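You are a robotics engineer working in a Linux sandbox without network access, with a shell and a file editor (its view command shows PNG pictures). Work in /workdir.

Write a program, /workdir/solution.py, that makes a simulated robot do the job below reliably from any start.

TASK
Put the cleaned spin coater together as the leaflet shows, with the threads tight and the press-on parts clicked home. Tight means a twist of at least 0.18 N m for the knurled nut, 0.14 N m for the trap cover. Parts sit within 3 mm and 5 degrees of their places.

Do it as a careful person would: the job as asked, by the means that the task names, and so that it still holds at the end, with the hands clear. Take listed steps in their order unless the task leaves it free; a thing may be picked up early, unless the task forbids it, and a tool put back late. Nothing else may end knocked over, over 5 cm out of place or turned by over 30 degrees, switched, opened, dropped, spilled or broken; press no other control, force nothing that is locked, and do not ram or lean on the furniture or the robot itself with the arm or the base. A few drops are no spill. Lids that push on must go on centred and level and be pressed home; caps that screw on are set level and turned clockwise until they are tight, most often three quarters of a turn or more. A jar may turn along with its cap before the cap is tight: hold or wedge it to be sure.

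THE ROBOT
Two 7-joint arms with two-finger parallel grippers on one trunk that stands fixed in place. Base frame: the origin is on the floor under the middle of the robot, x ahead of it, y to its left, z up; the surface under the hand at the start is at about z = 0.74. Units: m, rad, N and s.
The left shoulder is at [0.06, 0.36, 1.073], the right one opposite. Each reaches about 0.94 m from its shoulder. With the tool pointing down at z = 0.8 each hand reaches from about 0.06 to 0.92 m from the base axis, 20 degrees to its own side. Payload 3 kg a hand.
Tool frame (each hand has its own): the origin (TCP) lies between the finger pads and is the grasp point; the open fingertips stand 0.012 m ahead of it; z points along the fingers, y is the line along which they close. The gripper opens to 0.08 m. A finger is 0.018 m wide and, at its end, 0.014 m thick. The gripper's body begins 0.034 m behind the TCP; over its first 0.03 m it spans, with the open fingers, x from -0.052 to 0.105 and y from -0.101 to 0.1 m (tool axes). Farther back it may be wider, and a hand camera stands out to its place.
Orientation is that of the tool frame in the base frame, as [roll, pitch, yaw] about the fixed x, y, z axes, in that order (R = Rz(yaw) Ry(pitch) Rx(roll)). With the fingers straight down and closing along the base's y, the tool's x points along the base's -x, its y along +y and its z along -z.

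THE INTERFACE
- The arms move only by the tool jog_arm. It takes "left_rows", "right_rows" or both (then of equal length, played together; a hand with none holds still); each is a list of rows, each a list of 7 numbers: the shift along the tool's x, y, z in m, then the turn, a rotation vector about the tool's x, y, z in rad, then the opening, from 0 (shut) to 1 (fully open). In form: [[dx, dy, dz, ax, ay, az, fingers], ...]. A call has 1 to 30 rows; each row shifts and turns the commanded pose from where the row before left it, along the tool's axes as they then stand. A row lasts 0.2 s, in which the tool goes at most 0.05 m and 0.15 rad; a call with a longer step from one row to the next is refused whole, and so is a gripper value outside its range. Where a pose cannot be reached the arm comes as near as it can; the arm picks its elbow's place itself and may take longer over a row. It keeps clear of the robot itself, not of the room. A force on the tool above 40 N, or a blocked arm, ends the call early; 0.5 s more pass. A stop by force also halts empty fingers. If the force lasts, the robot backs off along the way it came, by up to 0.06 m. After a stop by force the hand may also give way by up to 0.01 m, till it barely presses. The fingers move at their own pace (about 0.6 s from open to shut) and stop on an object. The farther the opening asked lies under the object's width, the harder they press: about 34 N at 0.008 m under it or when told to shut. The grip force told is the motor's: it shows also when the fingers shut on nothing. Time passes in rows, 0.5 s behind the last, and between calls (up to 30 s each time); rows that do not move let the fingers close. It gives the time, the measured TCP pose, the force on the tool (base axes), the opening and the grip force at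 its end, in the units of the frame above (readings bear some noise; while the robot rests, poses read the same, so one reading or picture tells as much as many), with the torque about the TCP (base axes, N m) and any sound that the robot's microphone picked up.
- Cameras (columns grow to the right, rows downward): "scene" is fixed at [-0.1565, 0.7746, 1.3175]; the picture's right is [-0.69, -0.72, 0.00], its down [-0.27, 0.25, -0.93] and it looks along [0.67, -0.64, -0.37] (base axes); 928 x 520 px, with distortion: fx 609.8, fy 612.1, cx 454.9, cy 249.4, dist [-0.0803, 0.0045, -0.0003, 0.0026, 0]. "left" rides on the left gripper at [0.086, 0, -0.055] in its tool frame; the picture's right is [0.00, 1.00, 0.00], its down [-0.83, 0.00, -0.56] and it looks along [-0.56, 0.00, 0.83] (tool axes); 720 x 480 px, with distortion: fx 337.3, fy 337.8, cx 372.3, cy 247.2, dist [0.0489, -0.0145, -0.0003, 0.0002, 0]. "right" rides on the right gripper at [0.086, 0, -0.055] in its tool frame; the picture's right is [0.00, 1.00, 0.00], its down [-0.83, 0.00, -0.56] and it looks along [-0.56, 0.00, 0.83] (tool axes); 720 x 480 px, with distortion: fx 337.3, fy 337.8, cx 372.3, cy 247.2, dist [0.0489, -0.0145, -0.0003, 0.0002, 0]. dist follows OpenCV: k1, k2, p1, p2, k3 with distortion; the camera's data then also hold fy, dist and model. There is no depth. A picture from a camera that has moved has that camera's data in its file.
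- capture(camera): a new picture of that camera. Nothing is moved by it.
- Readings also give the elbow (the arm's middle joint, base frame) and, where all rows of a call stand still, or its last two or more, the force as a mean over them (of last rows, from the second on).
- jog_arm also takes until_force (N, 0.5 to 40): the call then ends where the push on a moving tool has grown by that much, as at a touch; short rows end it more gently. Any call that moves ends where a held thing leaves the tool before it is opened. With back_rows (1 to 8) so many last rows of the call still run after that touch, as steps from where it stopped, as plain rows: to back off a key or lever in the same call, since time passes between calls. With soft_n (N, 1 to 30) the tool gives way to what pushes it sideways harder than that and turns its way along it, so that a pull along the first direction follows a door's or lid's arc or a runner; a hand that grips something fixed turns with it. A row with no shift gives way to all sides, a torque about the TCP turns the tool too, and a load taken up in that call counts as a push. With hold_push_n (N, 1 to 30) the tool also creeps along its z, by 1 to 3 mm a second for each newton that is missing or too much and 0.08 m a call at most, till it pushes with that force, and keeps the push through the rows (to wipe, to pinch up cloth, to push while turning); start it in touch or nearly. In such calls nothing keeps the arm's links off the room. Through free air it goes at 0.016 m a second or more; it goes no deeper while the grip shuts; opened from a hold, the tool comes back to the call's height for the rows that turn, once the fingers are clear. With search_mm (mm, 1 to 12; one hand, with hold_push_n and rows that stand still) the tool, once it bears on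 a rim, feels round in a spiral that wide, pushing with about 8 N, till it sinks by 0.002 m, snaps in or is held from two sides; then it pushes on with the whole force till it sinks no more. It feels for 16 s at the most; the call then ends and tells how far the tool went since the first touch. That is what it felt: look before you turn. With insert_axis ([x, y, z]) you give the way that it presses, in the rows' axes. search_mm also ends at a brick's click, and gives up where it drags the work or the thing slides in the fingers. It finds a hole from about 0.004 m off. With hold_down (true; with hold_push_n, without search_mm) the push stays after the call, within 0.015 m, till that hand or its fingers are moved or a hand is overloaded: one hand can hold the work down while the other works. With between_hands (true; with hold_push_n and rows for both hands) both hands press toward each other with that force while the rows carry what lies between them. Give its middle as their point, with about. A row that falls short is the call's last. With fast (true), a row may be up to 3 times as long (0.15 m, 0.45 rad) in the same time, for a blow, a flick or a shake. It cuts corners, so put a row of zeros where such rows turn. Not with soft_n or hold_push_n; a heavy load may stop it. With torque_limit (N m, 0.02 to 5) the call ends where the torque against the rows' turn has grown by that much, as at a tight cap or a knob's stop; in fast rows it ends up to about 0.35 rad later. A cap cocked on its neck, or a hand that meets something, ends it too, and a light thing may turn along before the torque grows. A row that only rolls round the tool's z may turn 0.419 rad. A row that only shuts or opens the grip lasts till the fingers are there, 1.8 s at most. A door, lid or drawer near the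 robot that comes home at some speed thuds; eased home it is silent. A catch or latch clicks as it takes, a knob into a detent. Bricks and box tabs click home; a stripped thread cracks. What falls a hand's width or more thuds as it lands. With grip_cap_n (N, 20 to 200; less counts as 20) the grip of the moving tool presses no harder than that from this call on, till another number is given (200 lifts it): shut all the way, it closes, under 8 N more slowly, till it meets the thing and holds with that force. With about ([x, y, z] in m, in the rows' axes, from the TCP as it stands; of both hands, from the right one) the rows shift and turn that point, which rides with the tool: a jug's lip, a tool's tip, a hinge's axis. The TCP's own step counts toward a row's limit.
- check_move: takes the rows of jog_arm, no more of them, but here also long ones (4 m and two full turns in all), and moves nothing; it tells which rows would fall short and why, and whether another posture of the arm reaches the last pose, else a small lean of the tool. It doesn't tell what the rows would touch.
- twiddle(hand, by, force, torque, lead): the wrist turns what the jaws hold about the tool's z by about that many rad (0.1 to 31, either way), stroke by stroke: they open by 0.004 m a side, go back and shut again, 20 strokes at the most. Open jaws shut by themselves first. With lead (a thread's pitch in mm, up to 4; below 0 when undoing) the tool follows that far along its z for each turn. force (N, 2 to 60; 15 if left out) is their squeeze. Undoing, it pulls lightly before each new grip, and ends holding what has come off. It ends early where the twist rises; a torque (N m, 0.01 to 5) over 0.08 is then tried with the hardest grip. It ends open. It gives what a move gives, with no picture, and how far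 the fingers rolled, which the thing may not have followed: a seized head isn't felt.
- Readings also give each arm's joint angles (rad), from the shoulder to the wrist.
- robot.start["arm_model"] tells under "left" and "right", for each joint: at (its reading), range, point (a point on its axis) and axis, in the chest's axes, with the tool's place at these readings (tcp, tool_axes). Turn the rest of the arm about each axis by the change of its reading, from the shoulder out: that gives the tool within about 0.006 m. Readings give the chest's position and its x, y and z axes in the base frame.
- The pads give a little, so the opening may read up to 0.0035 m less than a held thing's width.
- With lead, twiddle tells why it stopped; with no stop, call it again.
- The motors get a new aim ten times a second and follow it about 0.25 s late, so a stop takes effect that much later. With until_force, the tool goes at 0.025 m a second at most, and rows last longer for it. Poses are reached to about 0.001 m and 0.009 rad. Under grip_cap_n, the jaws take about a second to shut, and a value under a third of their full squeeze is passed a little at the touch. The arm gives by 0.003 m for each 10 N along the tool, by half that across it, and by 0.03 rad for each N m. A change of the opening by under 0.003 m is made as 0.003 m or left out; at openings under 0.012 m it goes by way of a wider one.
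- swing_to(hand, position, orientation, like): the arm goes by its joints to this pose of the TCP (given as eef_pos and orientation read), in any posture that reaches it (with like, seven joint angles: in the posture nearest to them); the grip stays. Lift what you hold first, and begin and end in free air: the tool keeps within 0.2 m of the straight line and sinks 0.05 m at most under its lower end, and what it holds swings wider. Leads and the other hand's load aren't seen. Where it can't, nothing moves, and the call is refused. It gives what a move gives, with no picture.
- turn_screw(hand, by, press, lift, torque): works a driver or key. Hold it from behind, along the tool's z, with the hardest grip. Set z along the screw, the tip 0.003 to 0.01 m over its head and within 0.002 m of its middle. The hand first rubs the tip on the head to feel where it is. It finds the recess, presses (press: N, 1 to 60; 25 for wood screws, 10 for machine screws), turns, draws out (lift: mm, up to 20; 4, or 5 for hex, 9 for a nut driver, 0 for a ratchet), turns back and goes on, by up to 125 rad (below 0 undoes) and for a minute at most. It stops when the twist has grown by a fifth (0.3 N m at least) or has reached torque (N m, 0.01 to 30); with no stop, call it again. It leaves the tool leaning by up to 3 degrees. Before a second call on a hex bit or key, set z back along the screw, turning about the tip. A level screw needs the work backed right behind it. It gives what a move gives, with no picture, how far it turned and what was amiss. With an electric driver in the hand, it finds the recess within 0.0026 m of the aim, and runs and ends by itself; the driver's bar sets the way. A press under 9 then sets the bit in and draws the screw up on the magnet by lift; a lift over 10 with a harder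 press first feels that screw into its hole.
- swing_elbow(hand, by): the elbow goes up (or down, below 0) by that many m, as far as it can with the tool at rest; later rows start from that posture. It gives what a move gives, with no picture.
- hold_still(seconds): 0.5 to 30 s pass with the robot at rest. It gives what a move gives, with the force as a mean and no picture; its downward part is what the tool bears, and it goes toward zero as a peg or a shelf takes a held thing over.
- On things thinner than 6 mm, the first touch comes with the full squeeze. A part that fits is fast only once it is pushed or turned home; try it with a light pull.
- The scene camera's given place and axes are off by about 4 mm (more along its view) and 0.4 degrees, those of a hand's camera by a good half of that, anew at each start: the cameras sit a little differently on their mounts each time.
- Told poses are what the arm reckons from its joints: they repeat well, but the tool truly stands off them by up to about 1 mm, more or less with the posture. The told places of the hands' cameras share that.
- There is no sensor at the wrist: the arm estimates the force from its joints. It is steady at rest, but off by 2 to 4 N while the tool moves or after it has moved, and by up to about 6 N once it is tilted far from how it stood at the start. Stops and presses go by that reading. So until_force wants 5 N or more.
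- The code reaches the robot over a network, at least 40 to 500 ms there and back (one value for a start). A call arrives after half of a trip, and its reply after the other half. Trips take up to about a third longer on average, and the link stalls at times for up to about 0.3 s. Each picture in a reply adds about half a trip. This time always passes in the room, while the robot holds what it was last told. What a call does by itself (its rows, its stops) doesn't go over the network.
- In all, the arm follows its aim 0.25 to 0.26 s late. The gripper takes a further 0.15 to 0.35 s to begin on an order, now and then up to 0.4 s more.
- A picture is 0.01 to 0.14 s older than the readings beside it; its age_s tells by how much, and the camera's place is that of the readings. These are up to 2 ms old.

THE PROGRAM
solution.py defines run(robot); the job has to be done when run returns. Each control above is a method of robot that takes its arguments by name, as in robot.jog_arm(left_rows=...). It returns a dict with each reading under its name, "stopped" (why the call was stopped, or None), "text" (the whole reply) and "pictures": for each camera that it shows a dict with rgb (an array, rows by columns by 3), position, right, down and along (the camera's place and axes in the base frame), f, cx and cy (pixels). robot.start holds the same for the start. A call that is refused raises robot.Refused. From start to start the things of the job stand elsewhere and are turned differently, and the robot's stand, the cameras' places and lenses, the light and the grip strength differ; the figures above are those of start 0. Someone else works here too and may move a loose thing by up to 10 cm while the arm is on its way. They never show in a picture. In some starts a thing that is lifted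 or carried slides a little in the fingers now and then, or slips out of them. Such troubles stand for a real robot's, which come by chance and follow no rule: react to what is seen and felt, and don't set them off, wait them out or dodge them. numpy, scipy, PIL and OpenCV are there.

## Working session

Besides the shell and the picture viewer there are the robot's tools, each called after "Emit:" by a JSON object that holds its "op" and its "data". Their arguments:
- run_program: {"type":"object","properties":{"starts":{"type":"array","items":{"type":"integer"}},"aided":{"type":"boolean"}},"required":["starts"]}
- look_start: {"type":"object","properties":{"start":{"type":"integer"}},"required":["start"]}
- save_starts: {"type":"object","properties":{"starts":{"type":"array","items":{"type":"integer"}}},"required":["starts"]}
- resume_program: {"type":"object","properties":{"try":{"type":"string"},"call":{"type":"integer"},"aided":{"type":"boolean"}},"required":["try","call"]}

Start 0 reads:
clock: 0.0
left_eef_pos: [0.6102, 0.1602, 1.0524]
left_orientation: [-3.142, 0.0, 3.14]
left_ft_force: [0.0, 0.0, 0.0]
left_torque: [0.0, 0.0, 0.0]
left_opening: 0.08
left_gripper_force: 0.1
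left_joint angles: [0.215, 0.129, 0.138, 1.955, -0.021, 1.059, 0.361]
left_elbow: [0.1771, 0.3232, 1.376]
right_eef_pos: [0.4402, -0.2976, 1.0622]
right_orientation: [3.14, -0.002, 3.14]
right_ft_force: [0.0, 0.0, 0.0]
right_torque: [0.0, 0.0, 0.0]
right_opening: 0.08
right_gripper_force: 0.0
right_joint angles: [0.08, -0.49, 0.079, 2.587, 0.044, 1.047, 0.129]
right_elbow: [-0.017, -0.3599, 1.39]
chest position: [-0.0, 0.0001, 1.073]
chest axes: [[1.0, -0.0002, 0.0], [0.0002, 1.0, 0.0], [0.0, 0.0, 1.0]]
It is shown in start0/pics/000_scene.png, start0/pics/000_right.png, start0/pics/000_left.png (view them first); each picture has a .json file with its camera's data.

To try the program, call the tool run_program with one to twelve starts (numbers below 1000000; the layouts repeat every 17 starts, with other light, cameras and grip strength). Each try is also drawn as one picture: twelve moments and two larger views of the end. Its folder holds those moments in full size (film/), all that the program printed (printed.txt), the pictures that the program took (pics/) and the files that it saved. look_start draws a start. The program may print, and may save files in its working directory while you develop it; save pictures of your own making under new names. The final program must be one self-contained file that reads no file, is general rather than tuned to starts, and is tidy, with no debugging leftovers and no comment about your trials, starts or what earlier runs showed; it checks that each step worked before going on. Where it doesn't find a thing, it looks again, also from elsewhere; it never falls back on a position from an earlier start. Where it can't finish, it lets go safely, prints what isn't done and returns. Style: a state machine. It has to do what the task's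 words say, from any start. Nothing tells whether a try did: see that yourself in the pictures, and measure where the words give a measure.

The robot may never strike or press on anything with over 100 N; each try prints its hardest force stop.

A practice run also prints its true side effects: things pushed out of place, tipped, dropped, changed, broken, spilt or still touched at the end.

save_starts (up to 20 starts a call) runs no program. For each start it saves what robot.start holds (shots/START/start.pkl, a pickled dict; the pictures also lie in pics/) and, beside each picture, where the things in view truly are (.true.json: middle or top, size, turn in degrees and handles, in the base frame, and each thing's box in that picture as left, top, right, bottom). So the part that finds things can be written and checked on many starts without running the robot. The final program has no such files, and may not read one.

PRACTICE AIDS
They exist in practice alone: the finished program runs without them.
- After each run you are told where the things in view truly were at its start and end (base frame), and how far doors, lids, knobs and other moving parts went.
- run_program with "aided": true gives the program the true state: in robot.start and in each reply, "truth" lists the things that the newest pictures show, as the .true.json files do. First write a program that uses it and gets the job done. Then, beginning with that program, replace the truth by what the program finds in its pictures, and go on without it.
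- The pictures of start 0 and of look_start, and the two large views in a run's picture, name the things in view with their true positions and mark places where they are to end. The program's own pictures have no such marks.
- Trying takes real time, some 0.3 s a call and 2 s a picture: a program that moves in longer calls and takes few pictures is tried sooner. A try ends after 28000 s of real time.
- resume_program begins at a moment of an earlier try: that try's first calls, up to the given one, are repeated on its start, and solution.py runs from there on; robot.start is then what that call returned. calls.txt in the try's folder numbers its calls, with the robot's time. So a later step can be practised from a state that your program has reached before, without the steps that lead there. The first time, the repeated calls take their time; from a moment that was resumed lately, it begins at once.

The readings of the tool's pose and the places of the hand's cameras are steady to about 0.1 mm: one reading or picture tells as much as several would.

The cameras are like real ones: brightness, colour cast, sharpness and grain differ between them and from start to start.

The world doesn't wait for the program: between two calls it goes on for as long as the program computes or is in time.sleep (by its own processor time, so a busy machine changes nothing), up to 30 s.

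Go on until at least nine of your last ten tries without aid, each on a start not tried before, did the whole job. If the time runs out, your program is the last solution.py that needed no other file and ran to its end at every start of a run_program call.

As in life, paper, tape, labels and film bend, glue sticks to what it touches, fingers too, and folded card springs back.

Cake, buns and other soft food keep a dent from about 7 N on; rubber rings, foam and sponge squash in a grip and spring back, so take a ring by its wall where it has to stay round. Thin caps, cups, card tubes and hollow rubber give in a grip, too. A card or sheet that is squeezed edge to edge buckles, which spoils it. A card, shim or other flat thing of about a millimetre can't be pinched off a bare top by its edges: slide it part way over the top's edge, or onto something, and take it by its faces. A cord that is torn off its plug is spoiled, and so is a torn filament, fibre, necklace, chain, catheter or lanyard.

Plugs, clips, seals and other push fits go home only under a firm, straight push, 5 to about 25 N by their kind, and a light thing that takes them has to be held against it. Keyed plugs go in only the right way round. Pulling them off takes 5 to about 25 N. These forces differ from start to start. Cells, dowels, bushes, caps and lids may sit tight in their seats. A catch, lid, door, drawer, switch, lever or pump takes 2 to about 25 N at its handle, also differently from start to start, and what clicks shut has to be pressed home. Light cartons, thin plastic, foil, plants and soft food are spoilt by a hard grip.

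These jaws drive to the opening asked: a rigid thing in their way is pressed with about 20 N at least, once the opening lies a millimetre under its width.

```bash
cd /workdir; ls -laR . | head -50; cat start0/pics/*.json
```

```text
.:
total 16
drwxr-xr-x  4 agent agent 4096 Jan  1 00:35 .
drwxr-xr-x 22 root  root  4096 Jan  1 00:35 ..
drwxr-xr-x  2 agent agent 4096 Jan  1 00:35 pics
drwxr-xr-x  3 agent agent 4096 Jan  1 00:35 start0

./pics:
total 8
drwxr-xr-x 2 agent agent 4096 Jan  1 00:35 .
drwxr-xr-x 4 agent agent 4096 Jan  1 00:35 ..

./start0:
total 12
drwxr-xr-x 3 agent agent 4096 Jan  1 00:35 .
drwxr-xr-x 4 agent agent 4096 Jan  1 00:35 ..
drwxr-xr-x 2 agent agent 4096 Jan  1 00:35 pics

./start0/pics:
total 1656
drwxr-xr-x 2 agent agent   4096 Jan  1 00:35 .
drwxr-xr-x 3 agent agent   4096 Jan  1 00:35 ..
-rw-r--r-- 1 agent agent    271 Jan  1  1970 000_left.json
-rw-r--r-- 1 agent agent 509135 Jan  1  1970 000_left.png
-rw-r--r-- 1 agent agent    274 Jan  1  1970 000_right.json
-rw-r--r-- 1 agent agent 419432 Jan  1  1970 000_right.png
-rw-r--r-- 1 agent agent    278 Jan  1  1970 000_scene.json
-rw-r--r-- 1 agent agent 740060 Jan  1  1970 000_scene.png
{"position": [0.5247, 0.1609, 1.1073], "right": [0.0007, 1.0, 0.0006], "down": [0.8272, -0.001, 0.562], "along": [0.562, 0.0001, -0.8272], "f": 337.3, "cx": 372.3, "cy": 247.2, "fy": 337.8, "dist": [0.0489, -0.0145, -0.0003, 0.0002, 0], "model": "radial", "age_s": 0.046}{"position": [0.3541, -0.2975, 1.1174], "right": [0.002, 1.0, 0.0019], "down": [0.8279, -0.0027, 0.5608], "along": [0.5608, 0.0004, -0.8279], "f": 337.3, "cx": 372.3, "cy": 247.2, "fy": 337.8, "dist": [0.0489, -0.0145, -0.0003, 0.0002, 0], "model": "radial", "age_s": 0.044}{"position": [-0.1565, 0.7746, 1.3175], "right": [-0.6913, -0.7226, 0.0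], "down": [-0.2653, 0.2538, -0.9302], "along": [0.6721, -0.643, -0.3671], "f": 609.8, "cx": 454.9, "cy": 249.4, "fy": 612.1, "dist": [-0.0803, 0.0045, -0.0003, 0.0026, 0], "model": "radial", "age_s": 0.018}
```

View /workdir/start0/pics/000_scene.png

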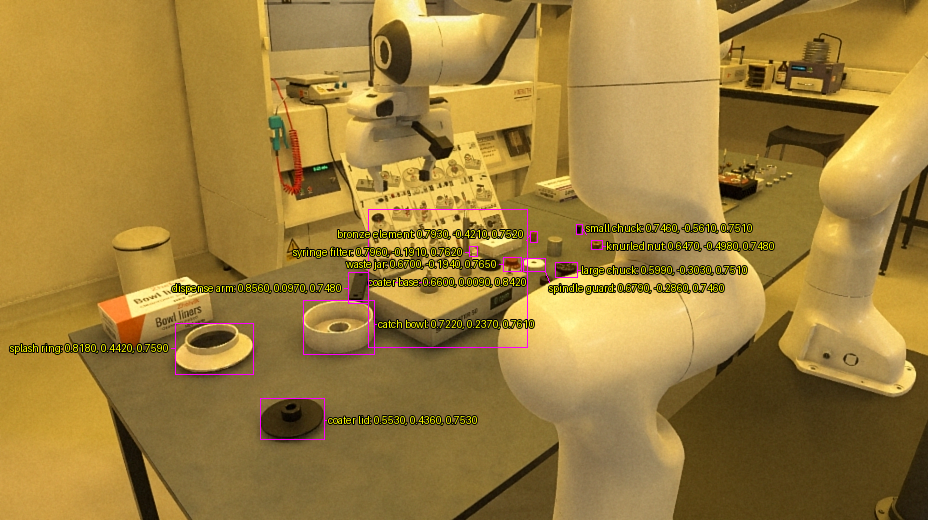

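View /workdir/start0/pics/000_right.png

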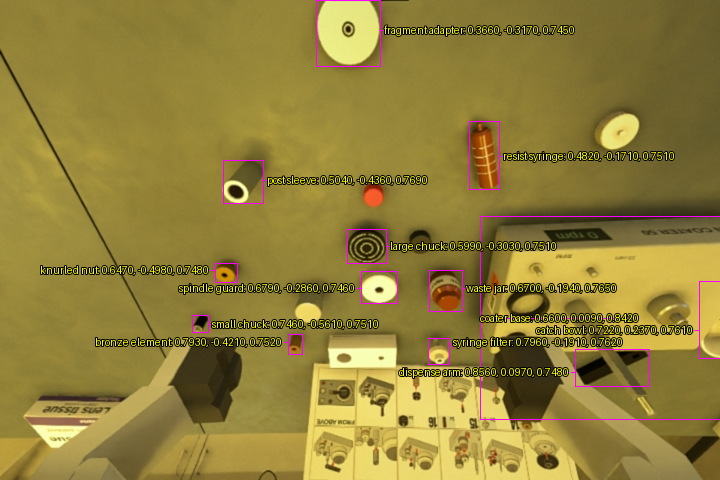

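View /workdir/start0/pics/000_left.png

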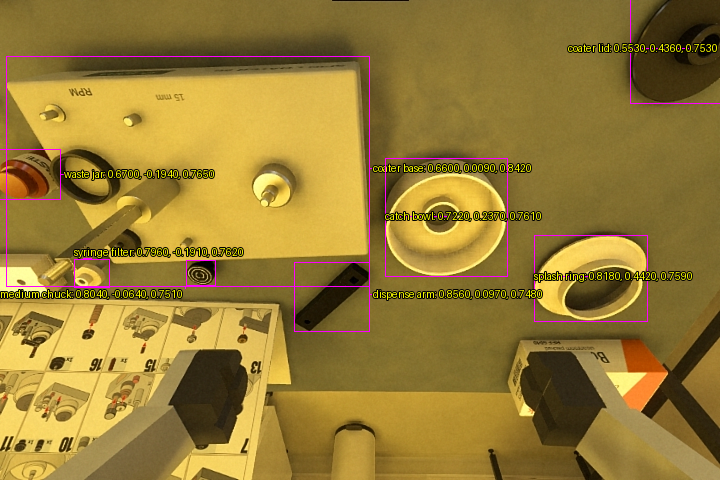

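Emit:
{"op": "save_starts", "data": {"starts": [0,1,2,3,4,5,6,7,8,9,10,11,12,13,14,15,16]}}

```text
shots/0: start.pkl, pics/000_scene.true.json, pics/000_right.true.json, pics/000_left.true.json
shots/1: start.pkl, pics/000_scene.true.json, pics/000_right.true.json, pics/000_left.true.json
shots/2: start.pkl, pics/000_scene.true.json, pics/000_right.true.json, pics/000_left.true.json
shots/3: start.pkl, pics/000_scene.true.json, pics/000_right.true.json, pics/000_left.true.json
shots/4: start.pkl, pics/000_scene.true.json, pics/000_right.true.json, pics/000_left.true.json
shots/5: start.pkl, pics/000_scene.true.json, pics/000_right.true.json, pics/000_left.true.json
shots/6: start.pkl, pics/000_scene.true.json, pics/000_right.true.json, pics/000_left.true.json
shots/7: start.pkl, pics/000_scene.true.json, pics/000_right.true.json, pics/000_left.true.json
shots/8: start.pkl, pics/000_scene.true.json, pics/000_right.true.json, pics/000_left.true.json
shots/9: start.pkl, pics/000_scene.true.json, pics/000_right.true.json, pics/000_left.true.json
shots/10: start.pkl, pics/000_scene.true.json, pics/000_right.true.json, pics/000_left.true.json
shots/11: start.pkl, pics/000_scene.true.json, pics/000_right.true.json, pics/000_left.true.json
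shots/12: start.pkl, pics/000_scene.true.json, pics/000_right.true.json, pics/000_left.true.json
shots/13: start.pkl, pics/000_scene.true.json, pics/000_right.true.json, pics/000_left.true.json
shots/14: start.pkl, pics/000_scene.true.json, pics/000_right.true.json, pics/000_left.true.json
shots/15: start.pkl, pics/000_scene.true.json, pics/000_right.true.json, pics/000_left.true.json
shots/16: start.pkl, pics/000_scene.true.json, pics/000_right.true.json, pics/000_left.true.json
```

Emit:
{"op": "look_start", "data": {"start": 1}}

```text
clock: 0.0
left_eef_pos: [0.4731, 0.2913, 1.0862]
left_orientation: [-3.142, 0.0, -3.14]
left_ft_force: [0.0, 0.0, 0.0]
left_torque: [0.0, 0.0, 0.0]
left_opening: 0.08
left_gripper_force: 0.1
left_joint angles: [0.066, -0.407, 0.091, 2.45, 0.04, 1.094, 0.133]
left_elbow: [0.01, 0.3562, 1.396]
right_eef_pos: [0.5924, -0.2153, 1.0593]
right_orientation: [-3.141, 0.0, 3.14]
right_ft_force: [0.0, 0.0, 0.0]
right_torque: [0.0, 0.0, 0.0]
right_opening: 0.08
right_gripper_force: 0.0
right_joint angles: [0.187, 0.024, 0.079, 2.07, -0.002, 1.047, 0.267]
right_elbow: [0.147, -0.3372, 1.3869]
chest position: [-0.0001, -0.0002, 1.0732]
chest axes: [[1.0, -0.0002, 0.0], [0.0002, 1.0, 0.0], [0.0, 0.0, 1.0]]
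head pan, tilt: [0.232, 0.878]
pictures: runs/002_start1/pics/000_scene.png, runs/002_start1/pics/000_right.png, runs/002_start1/pics/000_left.png
```

```bash
cd /workdir; ls -R shots/0 runs; cat shots/0/pics/000_left.true.json; echo; cat shots/0/pics/000_right.true.json; echo; cat shots/0/pics/000_scene.true.json; nproc; free -g; python3 -V; python3 -c "import cv2, scipy, numpy; print(cv2.__version__, scipy.__version__, numpy.__version__)"; pip list 2>/dev/null
```

```text
runs:
002_start1

runs/002_start1:
pics

runs/002_start1/pics:
000_left.json
000_left.png
000_right.json
000_right.png
000_scene.json
000_scene.png

shots/0:
pics
start.pkl

shots/0/pics:
000_left.json
000_left.png
000_left.true.json
000_right.json
000_right.png
000_right.true.json
000_scene.json
000_scene.png
000_scene.true.json
{"time_s": 0.0, "things": [{"name": "coater base", "centre": [0.66, 0.009, 0.842], "size": [0.28, 0.18, 0.204], "yaw": -87.0, "tilt": 0, "foot_top_z": [0.74, 0.943], "box": [6, 56, 369, 286]}, {"name": "catch bowl", "centre": [0.722, 0.237, 0.761], "size": [0.13, 0.13, 0.042], "yaw": 0.0, "tilt": 0, "foot_top_z": [0.74, 0.782], "box": [385, 158, 507, 276]}, {"name": "spindle guard", "centre": [0.679, -0.286, 0.746], "size": [0.052, 0.052, 0.012], "yaw": -167.0, "tilt": 0, "foot_top_z": [0.74, 0.752]}, {"name": "fragment adapter", "centre": [0.366, -0.317, 0.745], "size": [0.058, 0.058, 0.01], "yaw": 141.0, "tilt": 0, "foot_top_z": [0.74, 0.75]}, {"name": "splash ring", "centre": [0.818, 0.442, 0.759], "size": [0.134, 0.134, 0.039], "yaw": 104.0, "tilt": 0, "foot_top_z": [0.74, 0.779], "box": [534, 235, 647, 321]}, {"name": "coater lid", "centre": [0.553, 0.436, 0.753], "size": [0.094, 0.089, 0.027], "yaw": -6.0, "tilt": 0, "foot_top_z": [0.74, 0.767], "box": [630, -5, 748,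 103]}, {"name": "post sleeve", "centre": [0.504, -0.436, 0.769], "size": [0.025, 0.024, 0.058], "yaw": 83.0, "tilt": 0, "foot_top_z": [0.74, 0.798]}, {"name": "dispense arm", "centre": [0.856, 0.097, 0.748], "size": [0.133, 0.028, 0.016], "yaw": 138.0, "tilt": 0, "foot_top_z": [0.74, 0.756], "box": [294, 262, 369, 331]}, {"name": "syringe filter", "centre": [0.796, -0.191, 0.762], "size": [0.03, 0.03, 0.044], "yaw": 36.0, "tilt": 0, "foot_top_z": [0.74, 0.784], "box": [74, 259, 109, 287]}, {"name": "bronze element", "centre": [0.793, -0.421, 0.752], "size": [0.018, 0.017, 0.024], "yaw": -33.0, "tilt": 0, "foot_top_z": [0.74, 0.764]}, {"name": "waste jar", "centre": [0.67, -0.194, 0.765], "size": [0.04, 0.04, 0.05], "yaw": -28.0, "tilt": 0, "foot_top_z": [0.74, 0.79], "box": [-2, 149, 60, 199]}, {"name": "medium chuck", "centre": [0.804, -0.064, 0.751], "size": [0.032, 0.032, 0.022], "yaw": 144.0, "tilt": 0, "foot_top_z": [0.74, 0.762], "box": [186, 260, 215, 285]}, {"name": "small chuck", "centre": [0.746, -0.561, 0.751], "size": [0.015, 0.015, 0.022], "yaw": 58.0, "tilt": 0, "foot_top_z": [0.74, 0.762]}, {"name": "large chuck", "centre": [0.599, -0.303, 0.751], "size": [0.05, 0.05, 0.022], "yaw": 81.0, "tilt": 0, "foot_top_z": [0.74, 0.762]}, {"name": "knurled nut", "centre": [0.647, -0.498, 0.748], "size": [0.027, 0.026, 0.016], "yaw": 7.0, "tilt": 0, "foot_top_z": [0.74, 0.756]}, {"name": "resist syringe", "centre": [0.482, -0.171, 0.751], "size": [0.022, 0.022, 0.074], "yaw": -161.0, "tilt": 90, "foot_top_z": [0.74, 0.762]}]}
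{"time_s": 0.0, "things": [{"name": "coater base", "centre": [0.66, 0.009, 0.842], "size": [0.28, 0.18, 0.204], "yaw": -87.0, "tilt": 0, "foot_top_z": [0.74, 0.943], "box": [480, 216, 747, 419]}, {"name": "catch bowl", "centre": [0.722, 0.237, 0.761], "size": [0.13, 0.13, 0.042], "yaw": 0.0, "tilt": 0, "foot_top_z": [0.74, 0.782], "box": [699, 281, 747, 358]}, {"name": "spindle guard", "centre": [0.679, -0.286, 0.746], "size": [0.052, 0.052, 0.012], "yaw": -167.0, "tilt": 0, "foot_top_z": [0.74, 0.752], "box": [361, 271, 397, 303]}, {"name": "fragment adapter", "centre": [0.366, -0.317, 0.745], "size": [0.058, 0.058, 0.01], "yaw": 141.0, "tilt": 0, "foot_top_z": [0.74, 0.75], "box": [316, 0, 380, 66]}, {"name": "splash ring", "centre": [0.818, 0.442, 0.759], "size": [0.134, 0.134, 0.039], "yaw": 104.0, "tilt": 0, "foot_top_z": [0.74, 0.779]}, {"name": "coater lid", "centre": [0.553, 0.436, 0.753], "size": [0.094, 0.089, 0.027], "yaw": -6.0, "tilt": 0, "foot_top_z": [0.74, 0.767]}, {"name": "post sleeve", "centre": [0.504, -0.436, 0.769], "size": [0.025, 0.024, 0.058], "yaw": 83.0, "tilt": 0, "foot_top_z": [0.74, 0.798], "box": [223, 160, 263, 203]}, {"name": "dispense arm", "centre": [0.856, 0.097, 0.748], "size": [0.133, 0.028, 0.016], "yaw": 138.0, "tilt": 0, "foot_top_z": [0.74, 0.756], "box": [575, 349, 649, 386]}, {"name": "syringe filter", "centre": [0.796, -0.191, 0.762], "size": [0.03, 0.03, 0.044], "yaw": 36.0, "tilt": 0, "foot_top_z": [0.74, 0.784], "box": [428, 338, 449, 364]}, {"name": "bronze element", "centre": [0.793, -0.421, 0.752], "size": [0.018, 0.017, 0.024], "yaw": -33.0, "tilt": 0, "foot_top_z": [0.74, 0.764], "box": [288, 334, 302, 354]}, {"name": "waste jar", "centre": [0.67, -0.194, 0.765], "size": [0.04, 0.04, 0.05], "yaw": -28.0, "tilt": 0, "foot_top_z":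 [0.74, 0.79], "box": [429, 270, 462, 311]}, {"name": "medium chuck", "centre": [0.804, -0.064, 0.751], "size": [0.032, 0.032, 0.022], "yaw": 144.0, "tilt": 0, "foot_top_z": [0.74, 0.762]}, {"name": "small chuck", "centre": [0.746, -0.561, 0.751], "size": [0.015, 0.015, 0.022], "yaw": 58.0, "tilt": 0, "foot_top_z": [0.74, 0.762], "box": [192, 315, 208, 332]}, {"name": "large chuck", "centre": [0.599, -0.303, 0.751], "size": [0.05, 0.05, 0.022], "yaw": 81.0, "tilt": 0, "foot_top_z": [0.74, 0.762], "box": [347, 229, 386, 263]}, {"name": "knurled nut", "centre": [0.647, -0.498, 0.748], "size": [0.027, 0.026, 0.016], "yaw": 7.0, "tilt": 0, "foot_top_z": [0.74, 0.756], "box": [215, 263, 237, 282]}, {"name": "resist syringe", "centre": [0.482, -0.171, 0.751], "size": [0.022, 0.022, 0.074], "yaw": -161.0, "tilt": 90, "foot_top_z": [0.74, 0.762], "box": [469, 121, 499, 189]}]}
{"time_s": 0.0, "things": [{"name": "coater base", "centre": [0.66, 0.009, 0.842], "size": [0.28, 0.18, 0.204], "yaw": -87.0, "tilt": 0, "foot_top_z": [0.74, 0.943], "box": [368, 209, 527, 347]}, {"name": "catch bowl", "centre": [0.722, 0.237, 0.761], "size": [0.13, 0.13, 0.042], "yaw": 0.0, "tilt": 0, "foot_top_z": [0.74, 0.782], "box": [303, 300, 374, 354]}, {"name": "spindle guard", "centre": [0.679, -0.286, 0.746], "size": [0.052, 0.052, 0.012], "yaw": -167.0, "tilt": 0, "foot_top_z": [0.74, 0.752], "box": [523, 258, 545, 271]}, {"name": "fragment adapter", "centre": [0.366, -0.317, 0.745], "size": [0.058, 0.058, 0.01], "yaw": 141.0, "tilt": 0, "foot_top_z": [0.74, 0.75]}, {"name": "splash ring", "centre": [0.818, 0.442, 0.759], "size": [0.134, 0.134, 0.039], "yaw": 104.0, "tilt": 0, "foot_top_z": [0.74, 0.779], "box": [175, 323, 253, 374]}, {"name": "coater lid", "centre": [0.553, 0.436, 0.753], "size":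 [0.094, 0.089, 0.027], "yaw": -6.0, "tilt": 0, "foot_top_z": [0.74, 0.767], "box": [260, 398, 324, 439]}, {"name": "post sleeve", "centre": [0.504, -0.436, 0.769], "size": [0.025, 0.024, 0.058], "yaw": 83.0, "tilt": 0, "foot_top_z": [0.74, 0.798]}, {"name": "dispense arm", "centre": [0.856, 0.097, 0.748], "size": [0.133, 0.028, 0.016], "yaw": 138.0, "tilt": 0, "foot_top_z": [0.74, 0.756], "box": [348, 272, 368, 303]}, {"name": "syringe filter", "centre": [0.796, -0.191, 0.762], "size": [0.03, 0.03, 0.044], "yaw": 36.0, "tilt": 0, "foot_top_z": [0.74, 0.784], "box": [469, 246, 477, 256]}, {"name": "bronze element", "centre": [0.793, -0.421, 0.752], "size": [0.018, 0.017, 0.024], "yaw": -33.0, "tilt": 0, "foot_top_z": [0.74, 0.764], "box": [530, 231, 537, 242]}, {"name": "waste jar", "centre": [0.67, -0.194, 0.765], "size": [0.04, 0.04, 0.05], "yaw": -28.0, "tilt": 0, "foot_top_z": [0.74, 0.79], "box": [503, 257, 521, 271]}, {"name": "medium chuck", "centre": [0.804, -0.064, 0.751], "size": [0.032, 0.032, 0.022], "yaw": 144.0, "tilt": 0, "foot_top_z": [0.74, 0.762]}, {"name": "small chuck", "centre": [0.746, -0.561, 0.751], "size": [0.015, 0.015, 0.022], "yaw": 58.0, "tilt": 0, "foot_top_z": [0.74, 0.762], "box": [576, 224, 582, 234]}, {"name": "large chuck", "centre": [0.599, -0.303, 0.751], "size": [0.05, 0.05, 0.022], "yaw": 81.0, "tilt": 0, "foot_top_z": [0.74, 0.762], "box": [555, 262, 577, 277]}, {"name": "knurled nut", "centre": [0.647, -0.498, 0.748], "size": [0.027, 0.026, 0.016], "yaw": 7.0, "tilt": 0, "foot_top_z": [0.74, 0.756], "box": [591, 240, 602, 249]}, {"name": "resist syringe", "centre": [0.482, -0.171, 0.751], "size": [0.022, 0.022, 0.074], "yaw": -161.0, "tilt": 90, "foot_top_z": [0.74, 0.762]}]}2
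               total        used        free      shared  buff/cache   available
Mem:               3           0           3           0           0           3
Swap:              0           0           0
Python 3.13.15
4.12.0 1.16.1 2.3.5
```

View /workdir/runs/002_start1/pics/000_scene.png

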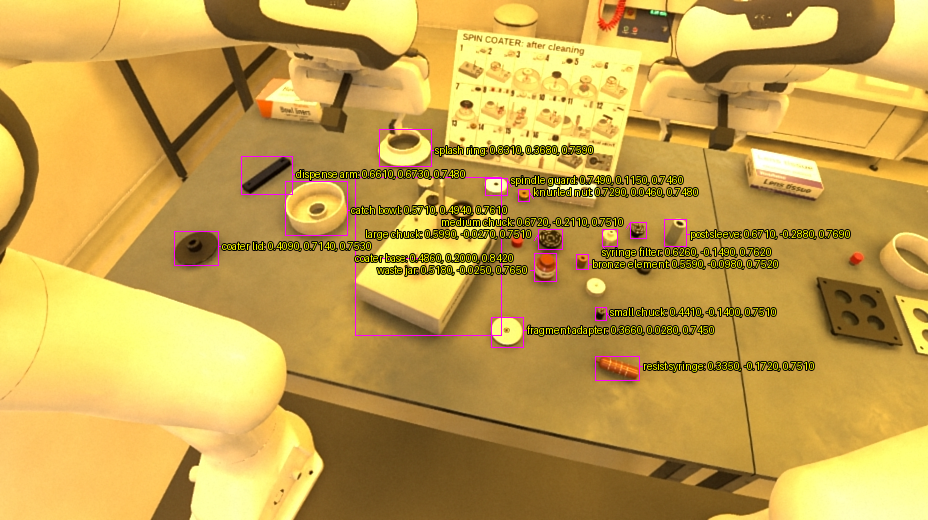

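View /workdir/runs/002_start1/pics/000_right.png

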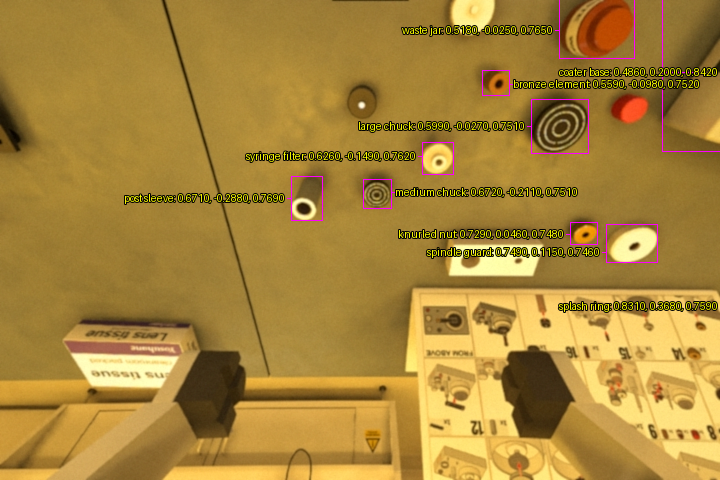

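View /workdir/runs/002_start1/pics/000_left.png

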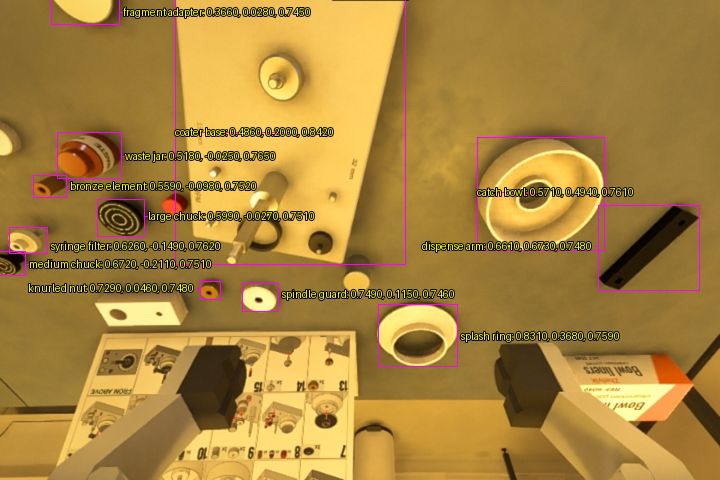

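```bash
cd /workdir; mkdir -p tmp; cat > tmp/sheet.py <<'E'
import cv2,numpy as np,sys
for g in range(0,17,3):
    rows=[]
    for s in range(g,min(g+3,17)):
        ims=[cv2.imread(f'shots/{s}/pics/000_{c}.png') for c in ('scene','left','right')]
        ims=[cv2.resize(i,(int(i.shape[1]*420/i.shape[0]),420),interpolation=cv2.INTER_AREA) for i in ims]
        r=np.hstack(ims); r=cv2.resize(r,(2000,420))
        cv2.putText(r,str(s),(5,30),0,1,(255,0,0),2)
        rows.append(r)
    cv2.imwrite(f'tmp/sheet{g//3}.png',np.vstack(rows))
E
python3 tmp/sheet.py; python3 - <<'E'
import pickle,json
d=pickle.load(open('shots/0/start.pkl','rb'))
for k,v in d.items():
    if k=='pictures':
        for c,p in v.items(): print(c,{a:(b.shape if hasattr(b,'shape') and b.size>10 else b) for a,b in p.items()})
    else: print(k,repr(v))
import collections
for s in range(17):
    t=json.load(open(f'shots/{s}/pics/000_scene.true.json'))['things']
    print(s)
    for x in t: print('   ',x['name'],x['centre'],x['size'],x['yaw'],x['tilt'], {k:v for k,v in x.items() if k not in ('name','centre','size','yaw','tilt','foot_top_z','box')}) if s<3 else None
E
```

```text
stopped None
text 'clock: 0.0\nleft_eef_pos: [0.6102, 0.1602, 1.0524]\nleft_orientation: [-3.142, 0.0, 3.14]\nleft_ft_force: [0.0, 0.0, 0.0]\nleft_torque: [0.0, 0.0, 0.0]\nleft_opening: 0.08\nleft_gripper_force: 0.1\nleft_joint angles: [0.215, 0.129, 0.138, 1.955, -0.021, 1.059, 0.361]\nleft_elbow: [0.1771, 0.3232, 1.376]\nright_eef_pos: [0.4402, -0.2976, 1.0622]\nright_orientation: [3.14, -0.002, 3.14]\nright_ft_force: [0.0, 0.0, 0.0]\nright_torque: [0.0, 0.0, 0.0]\nright_opening: 0.08\nright_gripper_force: 0.0\nright_joint angles: [0.08, -0.49, 0.079, 2.587, 0.044, 1.047, 0.129]\nright_elbow: [-0.017, -0.3599, 1.39]\nchest position: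 [-0.0, 0.0001, 1.073]\nchest axes: [[1.0, -0.0002, 0.0], [0.0002, 1.0, 0.0], [0.0, 0.0, 1.0]]'
clock 0.0
left_eef_pos [0.6102, 0.1602, 1.0524]
left_orientation [-3.142, 0.0, 3.14]
left_ft_force [0.0, 0.0, 0.0]
left_torque [0.0, 0.0, 0.0]
left_opening 0.08
left_gripper_force 0.1
left_joint angles [0.215, 0.129, 0.138, 1.955, -0.021, 1.059, 0.361]
left_elbow [0.1771, 0.3232, 1.376]
right_eef_pos [0.4402, -0.2976, 1.0622]
right_orientation [3.14, -0.002, 3.14]
right_ft_force [0.0, 0.0, 0.0]
right_torque [0.0, 0.0, 0.0]
right_opening 0.08
right_gripper_force 0.0
right_joint angles [0.08, -0.49, 0.079, 2.587, 0.044, 1.047, 0.129]
right_elbow [-0.017, -0.3599, 1.39]
chest position [-0.0, 0.0001, 1.073]
chest axes [[1.0, -0.0002, 0.0], [0.0002, 1.0, 0.0], [0.0, 0.0, 1.0]]
scene {'position': array([-0.1565,  0.7746,  1.3175]), 'right': array([-0.6913, -0.7226,  0.    ]), 'down': array([-0.2653,  0.2538, -0.9302]), 'along': array([ 0.6721, -0.643 , -0.3671]), 'f': 609.8, 'cx': 454.9, 'cy': 249.4, 'fy': 612.1, 'dist': array([-0.0803,  0.0045, -0.0003,  0.0026,  0.    ]), 'model': 'radial', 'age_s': 0.018, 'rgb': (520, 928, 3)}
right {'position': array([ 0.3541, -0.2975,  1.1174]), 'right': array([0.002 , 1.    , 0.0019]), 'down': array([ 0.8279, -0.0027,  0.5608]), 'along': array([ 5.608e-01,  4.000e-04, -8.279e-01]), 'f': 337.3, 'cx': 372.3, 'cy': 247.2, 'fy': 337.8, 'dist': array([ 0.0489, -0.0145, -0.0003,  0.0002,  0.    ]), 'model': 'radial', 'age_s': 0.044, 'rgb': (480, 720, 3)}
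left {'position': array([0.5247, 0.1609, 1.1073]), 'right': array([7.e-04, 1.e+00, 6.e-04]), 'down': array([ 0.8272, -0.001 ,  0.562 ]), 'along': array([ 5.620e-01,  1.000e-04, -8.272e-01]), 'f': 337.3, 'cx': 372.3, 'cy': 247.2, 'fy': 337.8, 'dist': array([ 0.0489, -0.0145, -0.0003,  0.0002,  0.    ]), 'model': 'radial', 'age_s': 0.046, 'rgb': (480, 720, 3)}
arm_model {'left': {'at': [0.21537, 0.12985, 0.13823, 1.95407, -0.02025, 1.05924, 0.36146], 'range': [[-2.86234, 2.86234], [-1.72788, 1.72788], [-2.86234, 2.86234], [0.10472, 3.03687], [-2.86234, 2.86234], [-0.57596, 3.12414], [-3.64774, 2.07694]], 'point': [[0.06, 0.36, 0.0], [0.06, 0.36, 0.0], [0.1, 0.3513, 0.3133], [0.1767, 0.3228, 0.3028], [0.5281, 0.1914, 0.1866], [0.5281, 0.1914, 0.1866], [0.6104, 0.1602, 0.0795]], 'axis': [[0.0, 0.0, -1.0], [0.2137, 0.9769, 0.0], [-0.1265, 0.0277, -0.9916], [0.3451, 0.9384, -0.0178], [-0.8152, 0.3091, 0.4899], [0.3545, 0.9351, -0.0001], [0.0004, 0.0, 1.0]], 'slides': [False, False, False, False, False, False, False], 'tcp': [0.6103, 0.1602, -0.0205], 'tool_axes': [[-1.0, 0.0008, 0.0004], [0.0008, 1.0, 0.0], [-0.0004, 0.0, -1.0]]}, 'right': {'at': [0.08011, -0.49079, 0.07784, 2.58571, 0.04381, 1.04737, 0.12881], 'range': [[-2.86234, 2.86234], [-1.72788, 1.72788], [-2.86234, 2.86234], [0.10472, 3.03687], [-2.86234, 2.86234], [-0.57596, 3.12414], [-3.64774, 2.07694]], 'point': [[0.06, -0.36, 0.0], [0.06, -0.36, 0.0], [-0.0885, -0.3719, 0.2787], [-0.0167, -0.3597, 0.3175], [0.3534, -0.3087, 0.1963], [0.3534, -0.3087, 0.1963], [0.4405, -0.2975, 0.0892]], 'axis': [[0.0, 0.0, 1.0], [-0.08, 0.9968, 0.0], [-0.4698, -0.0377, 0.882], [-0.1482, 0.9883, -0.0367], [0.8583, 0.1101, -0.5012], [-0.1265, 0.992, 0.0013], [-0.0018, 0.0011, -1.0]], 'slides': [False, False, False, False, False, False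, False], 'tcp': [0.4404, -0.2974, -0.0108], 'tool_axes': [[-1.0, 0.002, 0.0018], [0.002, 1.0, 0.0011], [-0.0018, 0.0011, -1.0]]}}
0
    coater base [0.66, 0.009, 0.842] [0.28, 0.18, 0.204] -87.0 0 {}
    catch bowl [0.722, 0.237, 0.761] [0.13, 0.13, 0.042] 0.0 0 {}
    spindle guard [0.679, -0.286, 0.746] [0.052, 0.052, 0.012] -167.0 0 {}
    fragment adapter [0.366, -0.317, 0.745] [0.058, 0.058, 0.01] 141.0 0 {}
    splash ring [0.818, 0.442, 0.759] [0.134, 0.134, 0.039] 104.0 0 {}
    coater lid [0.553, 0.436, 0.753] [0.094, 0.089, 0.027] -6.0 0 {}
    post sleeve [0.504, -0.436, 0.769] [0.025, 0.024, 0.058] 83.0 0 {}
    dispense arm [0.856, 0.097, 0.748] [0.133, 0.028, 0.016] 138.0 0 {}
    syringe filter [0.796, -0.191, 0.762] [0.03, 0.03, 0.044] 36.0 0 {}
    bronze element [0.793, -0.421, 0.752] [0.018, 0.017, 0.024] -33.0 0 {}
    waste jar [0.67, -0.194, 0.765] [0.04, 0.04, 0.05] -28.0 0 {}
    medium chuck [0.804, -0.064, 0.751] [0.032, 0.032, 0.022] 144.0 0 {}
    small chuck [0.746, -0.561, 0.751] [0.015, 0.015, 0.022] 58.0 0 {}
    large chuck [0.599, -0.303, 0.751] [0.05, 0.05, 0.022] 81.0 0 {}
    knurled nut [0.647, -0.498, 0.748] [0.027, 0.026, 0.016] 7.0 0 {}
    resist syringe [0.482, -0.171, 0.751] [0.022, 0.022, 0.074] -161.0 90 {}
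1
    coater base [0.486, 0.2, 0.842] [0.28, 0.18, 0.204] -14.0 0 {}
    catch bowl [0.571, 0.494, 0.761] [0.13, 0.13, 0.042] -78.0 0 {}
    spindle guard [0.749, 0.115, 0.746] [0.052, 0.052, 0.012] 136.0 0 {}
    fragment adapter [0.366, 0.028, 0.745] [0.058, 0.058, 0.01] -94.0 0 {}
    splash ring [0.831, 0.368, 0.759] [0.134, 0.134, 0.039] -157.0 0 {}
    coater lid [0.409, 0.714, 0.753] [0.094, 0.089, 0.027] -105.0 0 {}
    post sleeve [0.671, -0.288, 0.769] [0.025, 0.024, 0.058] -37.0 0 {}
    dispense arm [0.661, 0.673, 0.748] [0.133, 0.028, 0.016] -22.0 0 {}
    syringe filter [0.626, -0.149, 0.762] [0.03, 0.03, 0.044] -150.0 0 {}
    bronze element [0.559, -0.098, 0.752] [0.018, 0.017, 0.024] 106.0 0 {}
    waste jar [0.518, -0.025, 0.765] [0.04, 0.04, 0.05] -60.0 0 {}
    medium chuck [0.672, -0.211, 0.751] [0.032, 0.032, 0.022] -42.0 0 {}
    small chuck [0.441, -0.14, 0.751] [0.015, 0.015, 0.022] -46.0 0 {}
    large chuck [0.599, -0.027, 0.751] [0.05, 0.05, 0.022] -85.0 0 {}
    knurled nut [0.729, 0.046, 0.748] [0.027, 0.026, 0.016] -106.0 0 {}
    resist syringe [0.335, -0.172, 0.751] [0.022, 0.022, 0.074] 81.0 90 {}
2
    coater base [0.597, 0.159, 0.842] [0.28, 0.18, 0.204] -94.0 0 {}
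    catch bowl [0.577, 0.428, 0.761] [0.13, 0.13, 0.042] -126.0 0 {}
    spindle guard [0.445, -0.064, 0.746] [0.052, 0.052, 0.012] 63.0 0 {}
    fragment adapter [0.391, 0.161, 0.745] [0.058, 0.058, 0.01] 59.0 0 {}
    splash ring [0.855, 0.271, 0.759] [0.134, 0.134, 0.039] 45.0 0 {}
    coater lid [0.528, 0.63, 0.753] [0.094, 0.089, 0.027] 158.0 0 {}
    post sleeve [0.655, -0.23, 0.769] [0.025, 0.024, 0.058] -13.0 0 {}
    dispense arm [0.718, 0.528, 0.748] [0.133, 0.028, 0.016] 105.0 0 {}
    syringe filter [0.672, -0.066, 0.762] [0.03, 0.03, 0.044] -59.0 0 {}
    bronze element [0.729, 0.009, 0.752] [0.018, 0.017, 0.024] -117.0 0 {}
    waste jar [0.648, -0.133, 0.765] [0.04, 0.04, 0.05] -30.0 0 {}
    medium chuck [0.682, -0.412, 0.751] [0.032, 0.032, 0.022] -172.0 0 {}
    small chuck [0.462, -0.307, 0.751] [0.015, 0.015, 0.022] 51.0 0 {}
    large chuck [0.373, -0.246, 0.751] [0.05, 0.05, 0.022] -125.0 0 {}
    knurled nut [0.512, -0.117, 0.748] [0.027, 0.026, 0.016] -74.0 0 {}
    resist syringe [0.528, -0.204, 0.751] [0.022, 0.022, 0.074] -18.0 90 {}
3
4
5
6
7
8
9
10
11
12
13
14
15
16
```

View /workdir/tmp/sheet0.png

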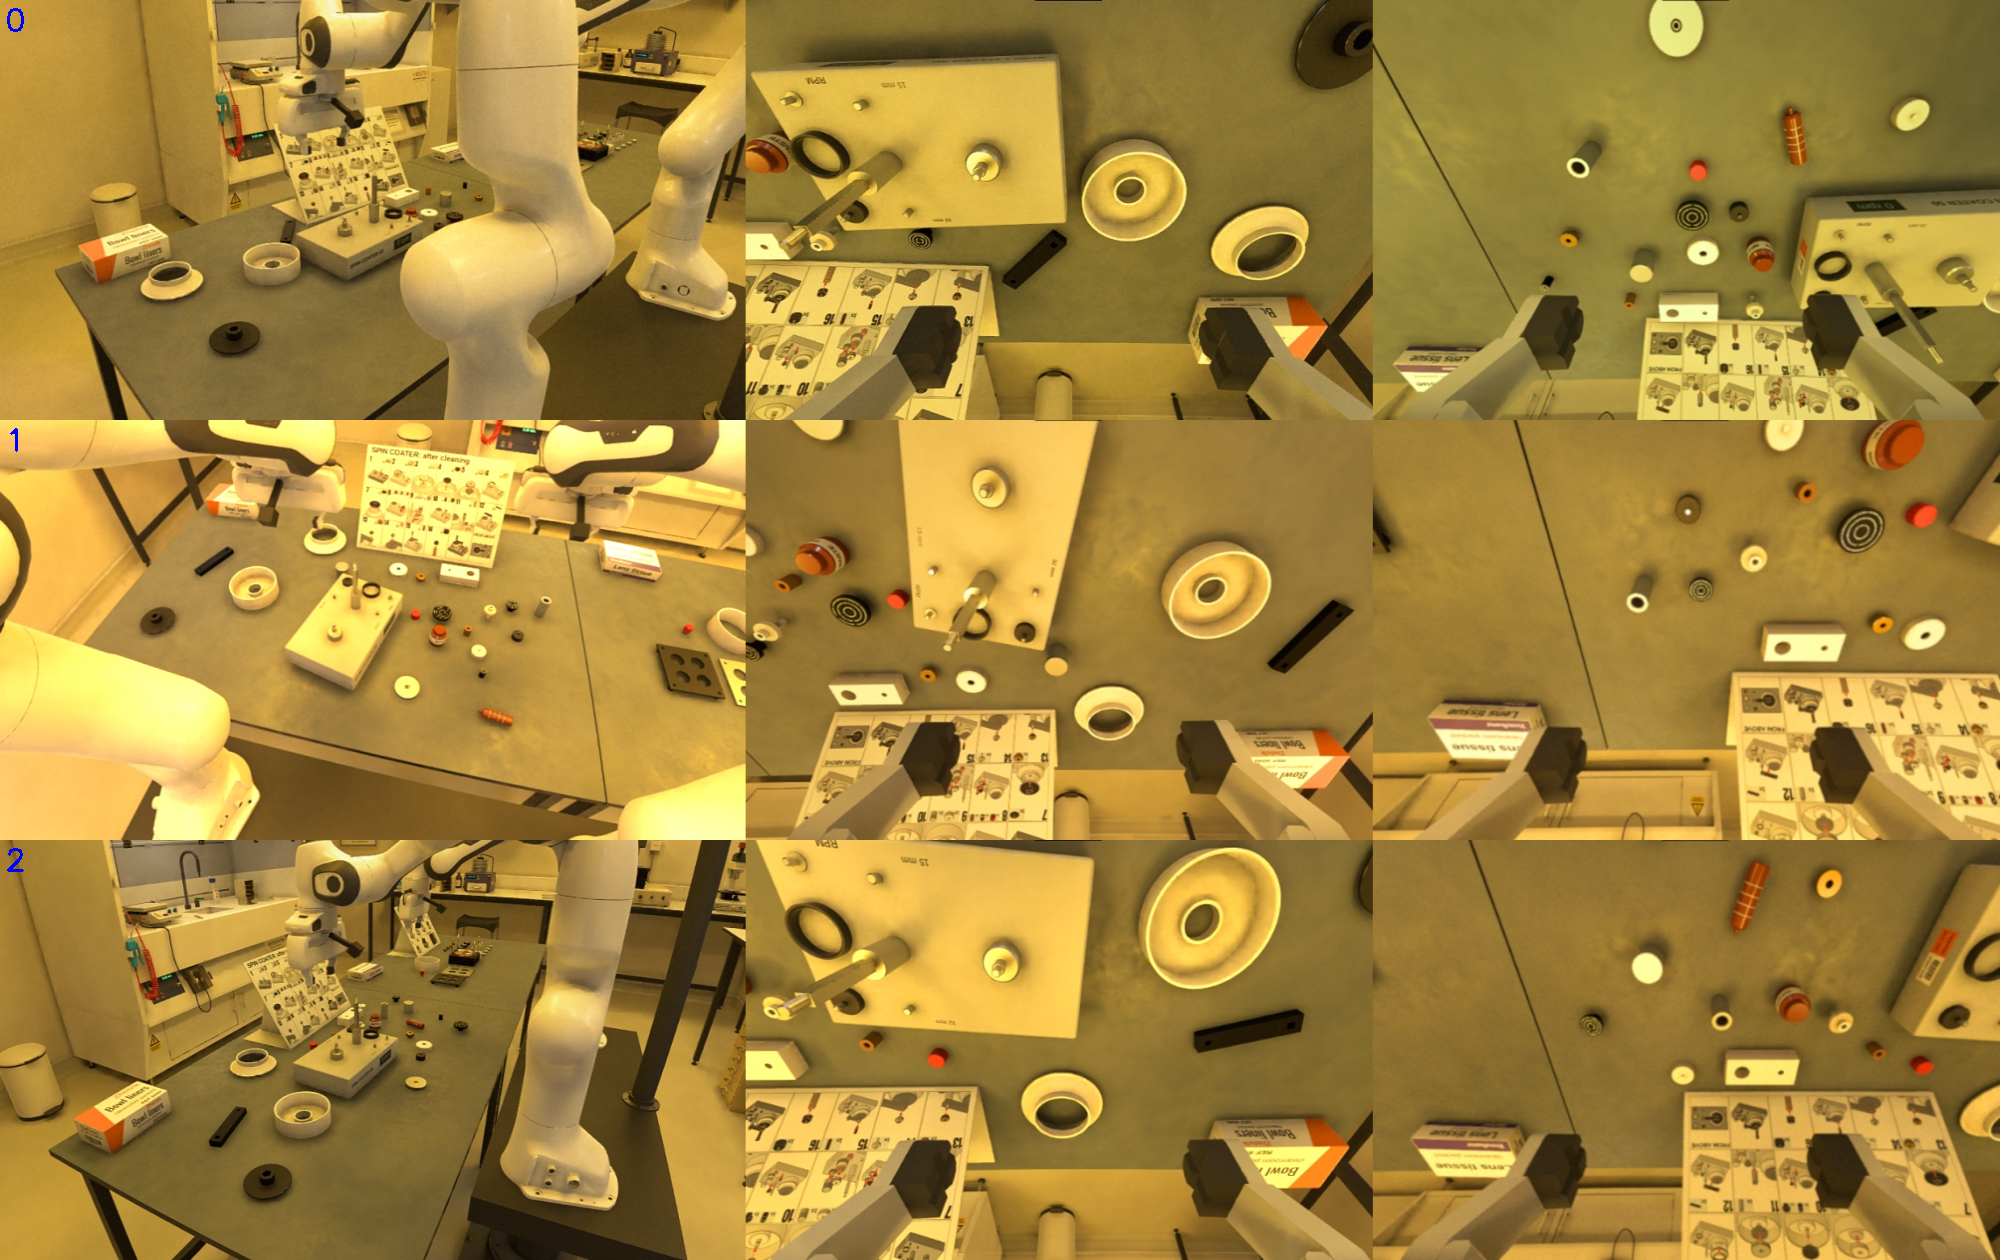

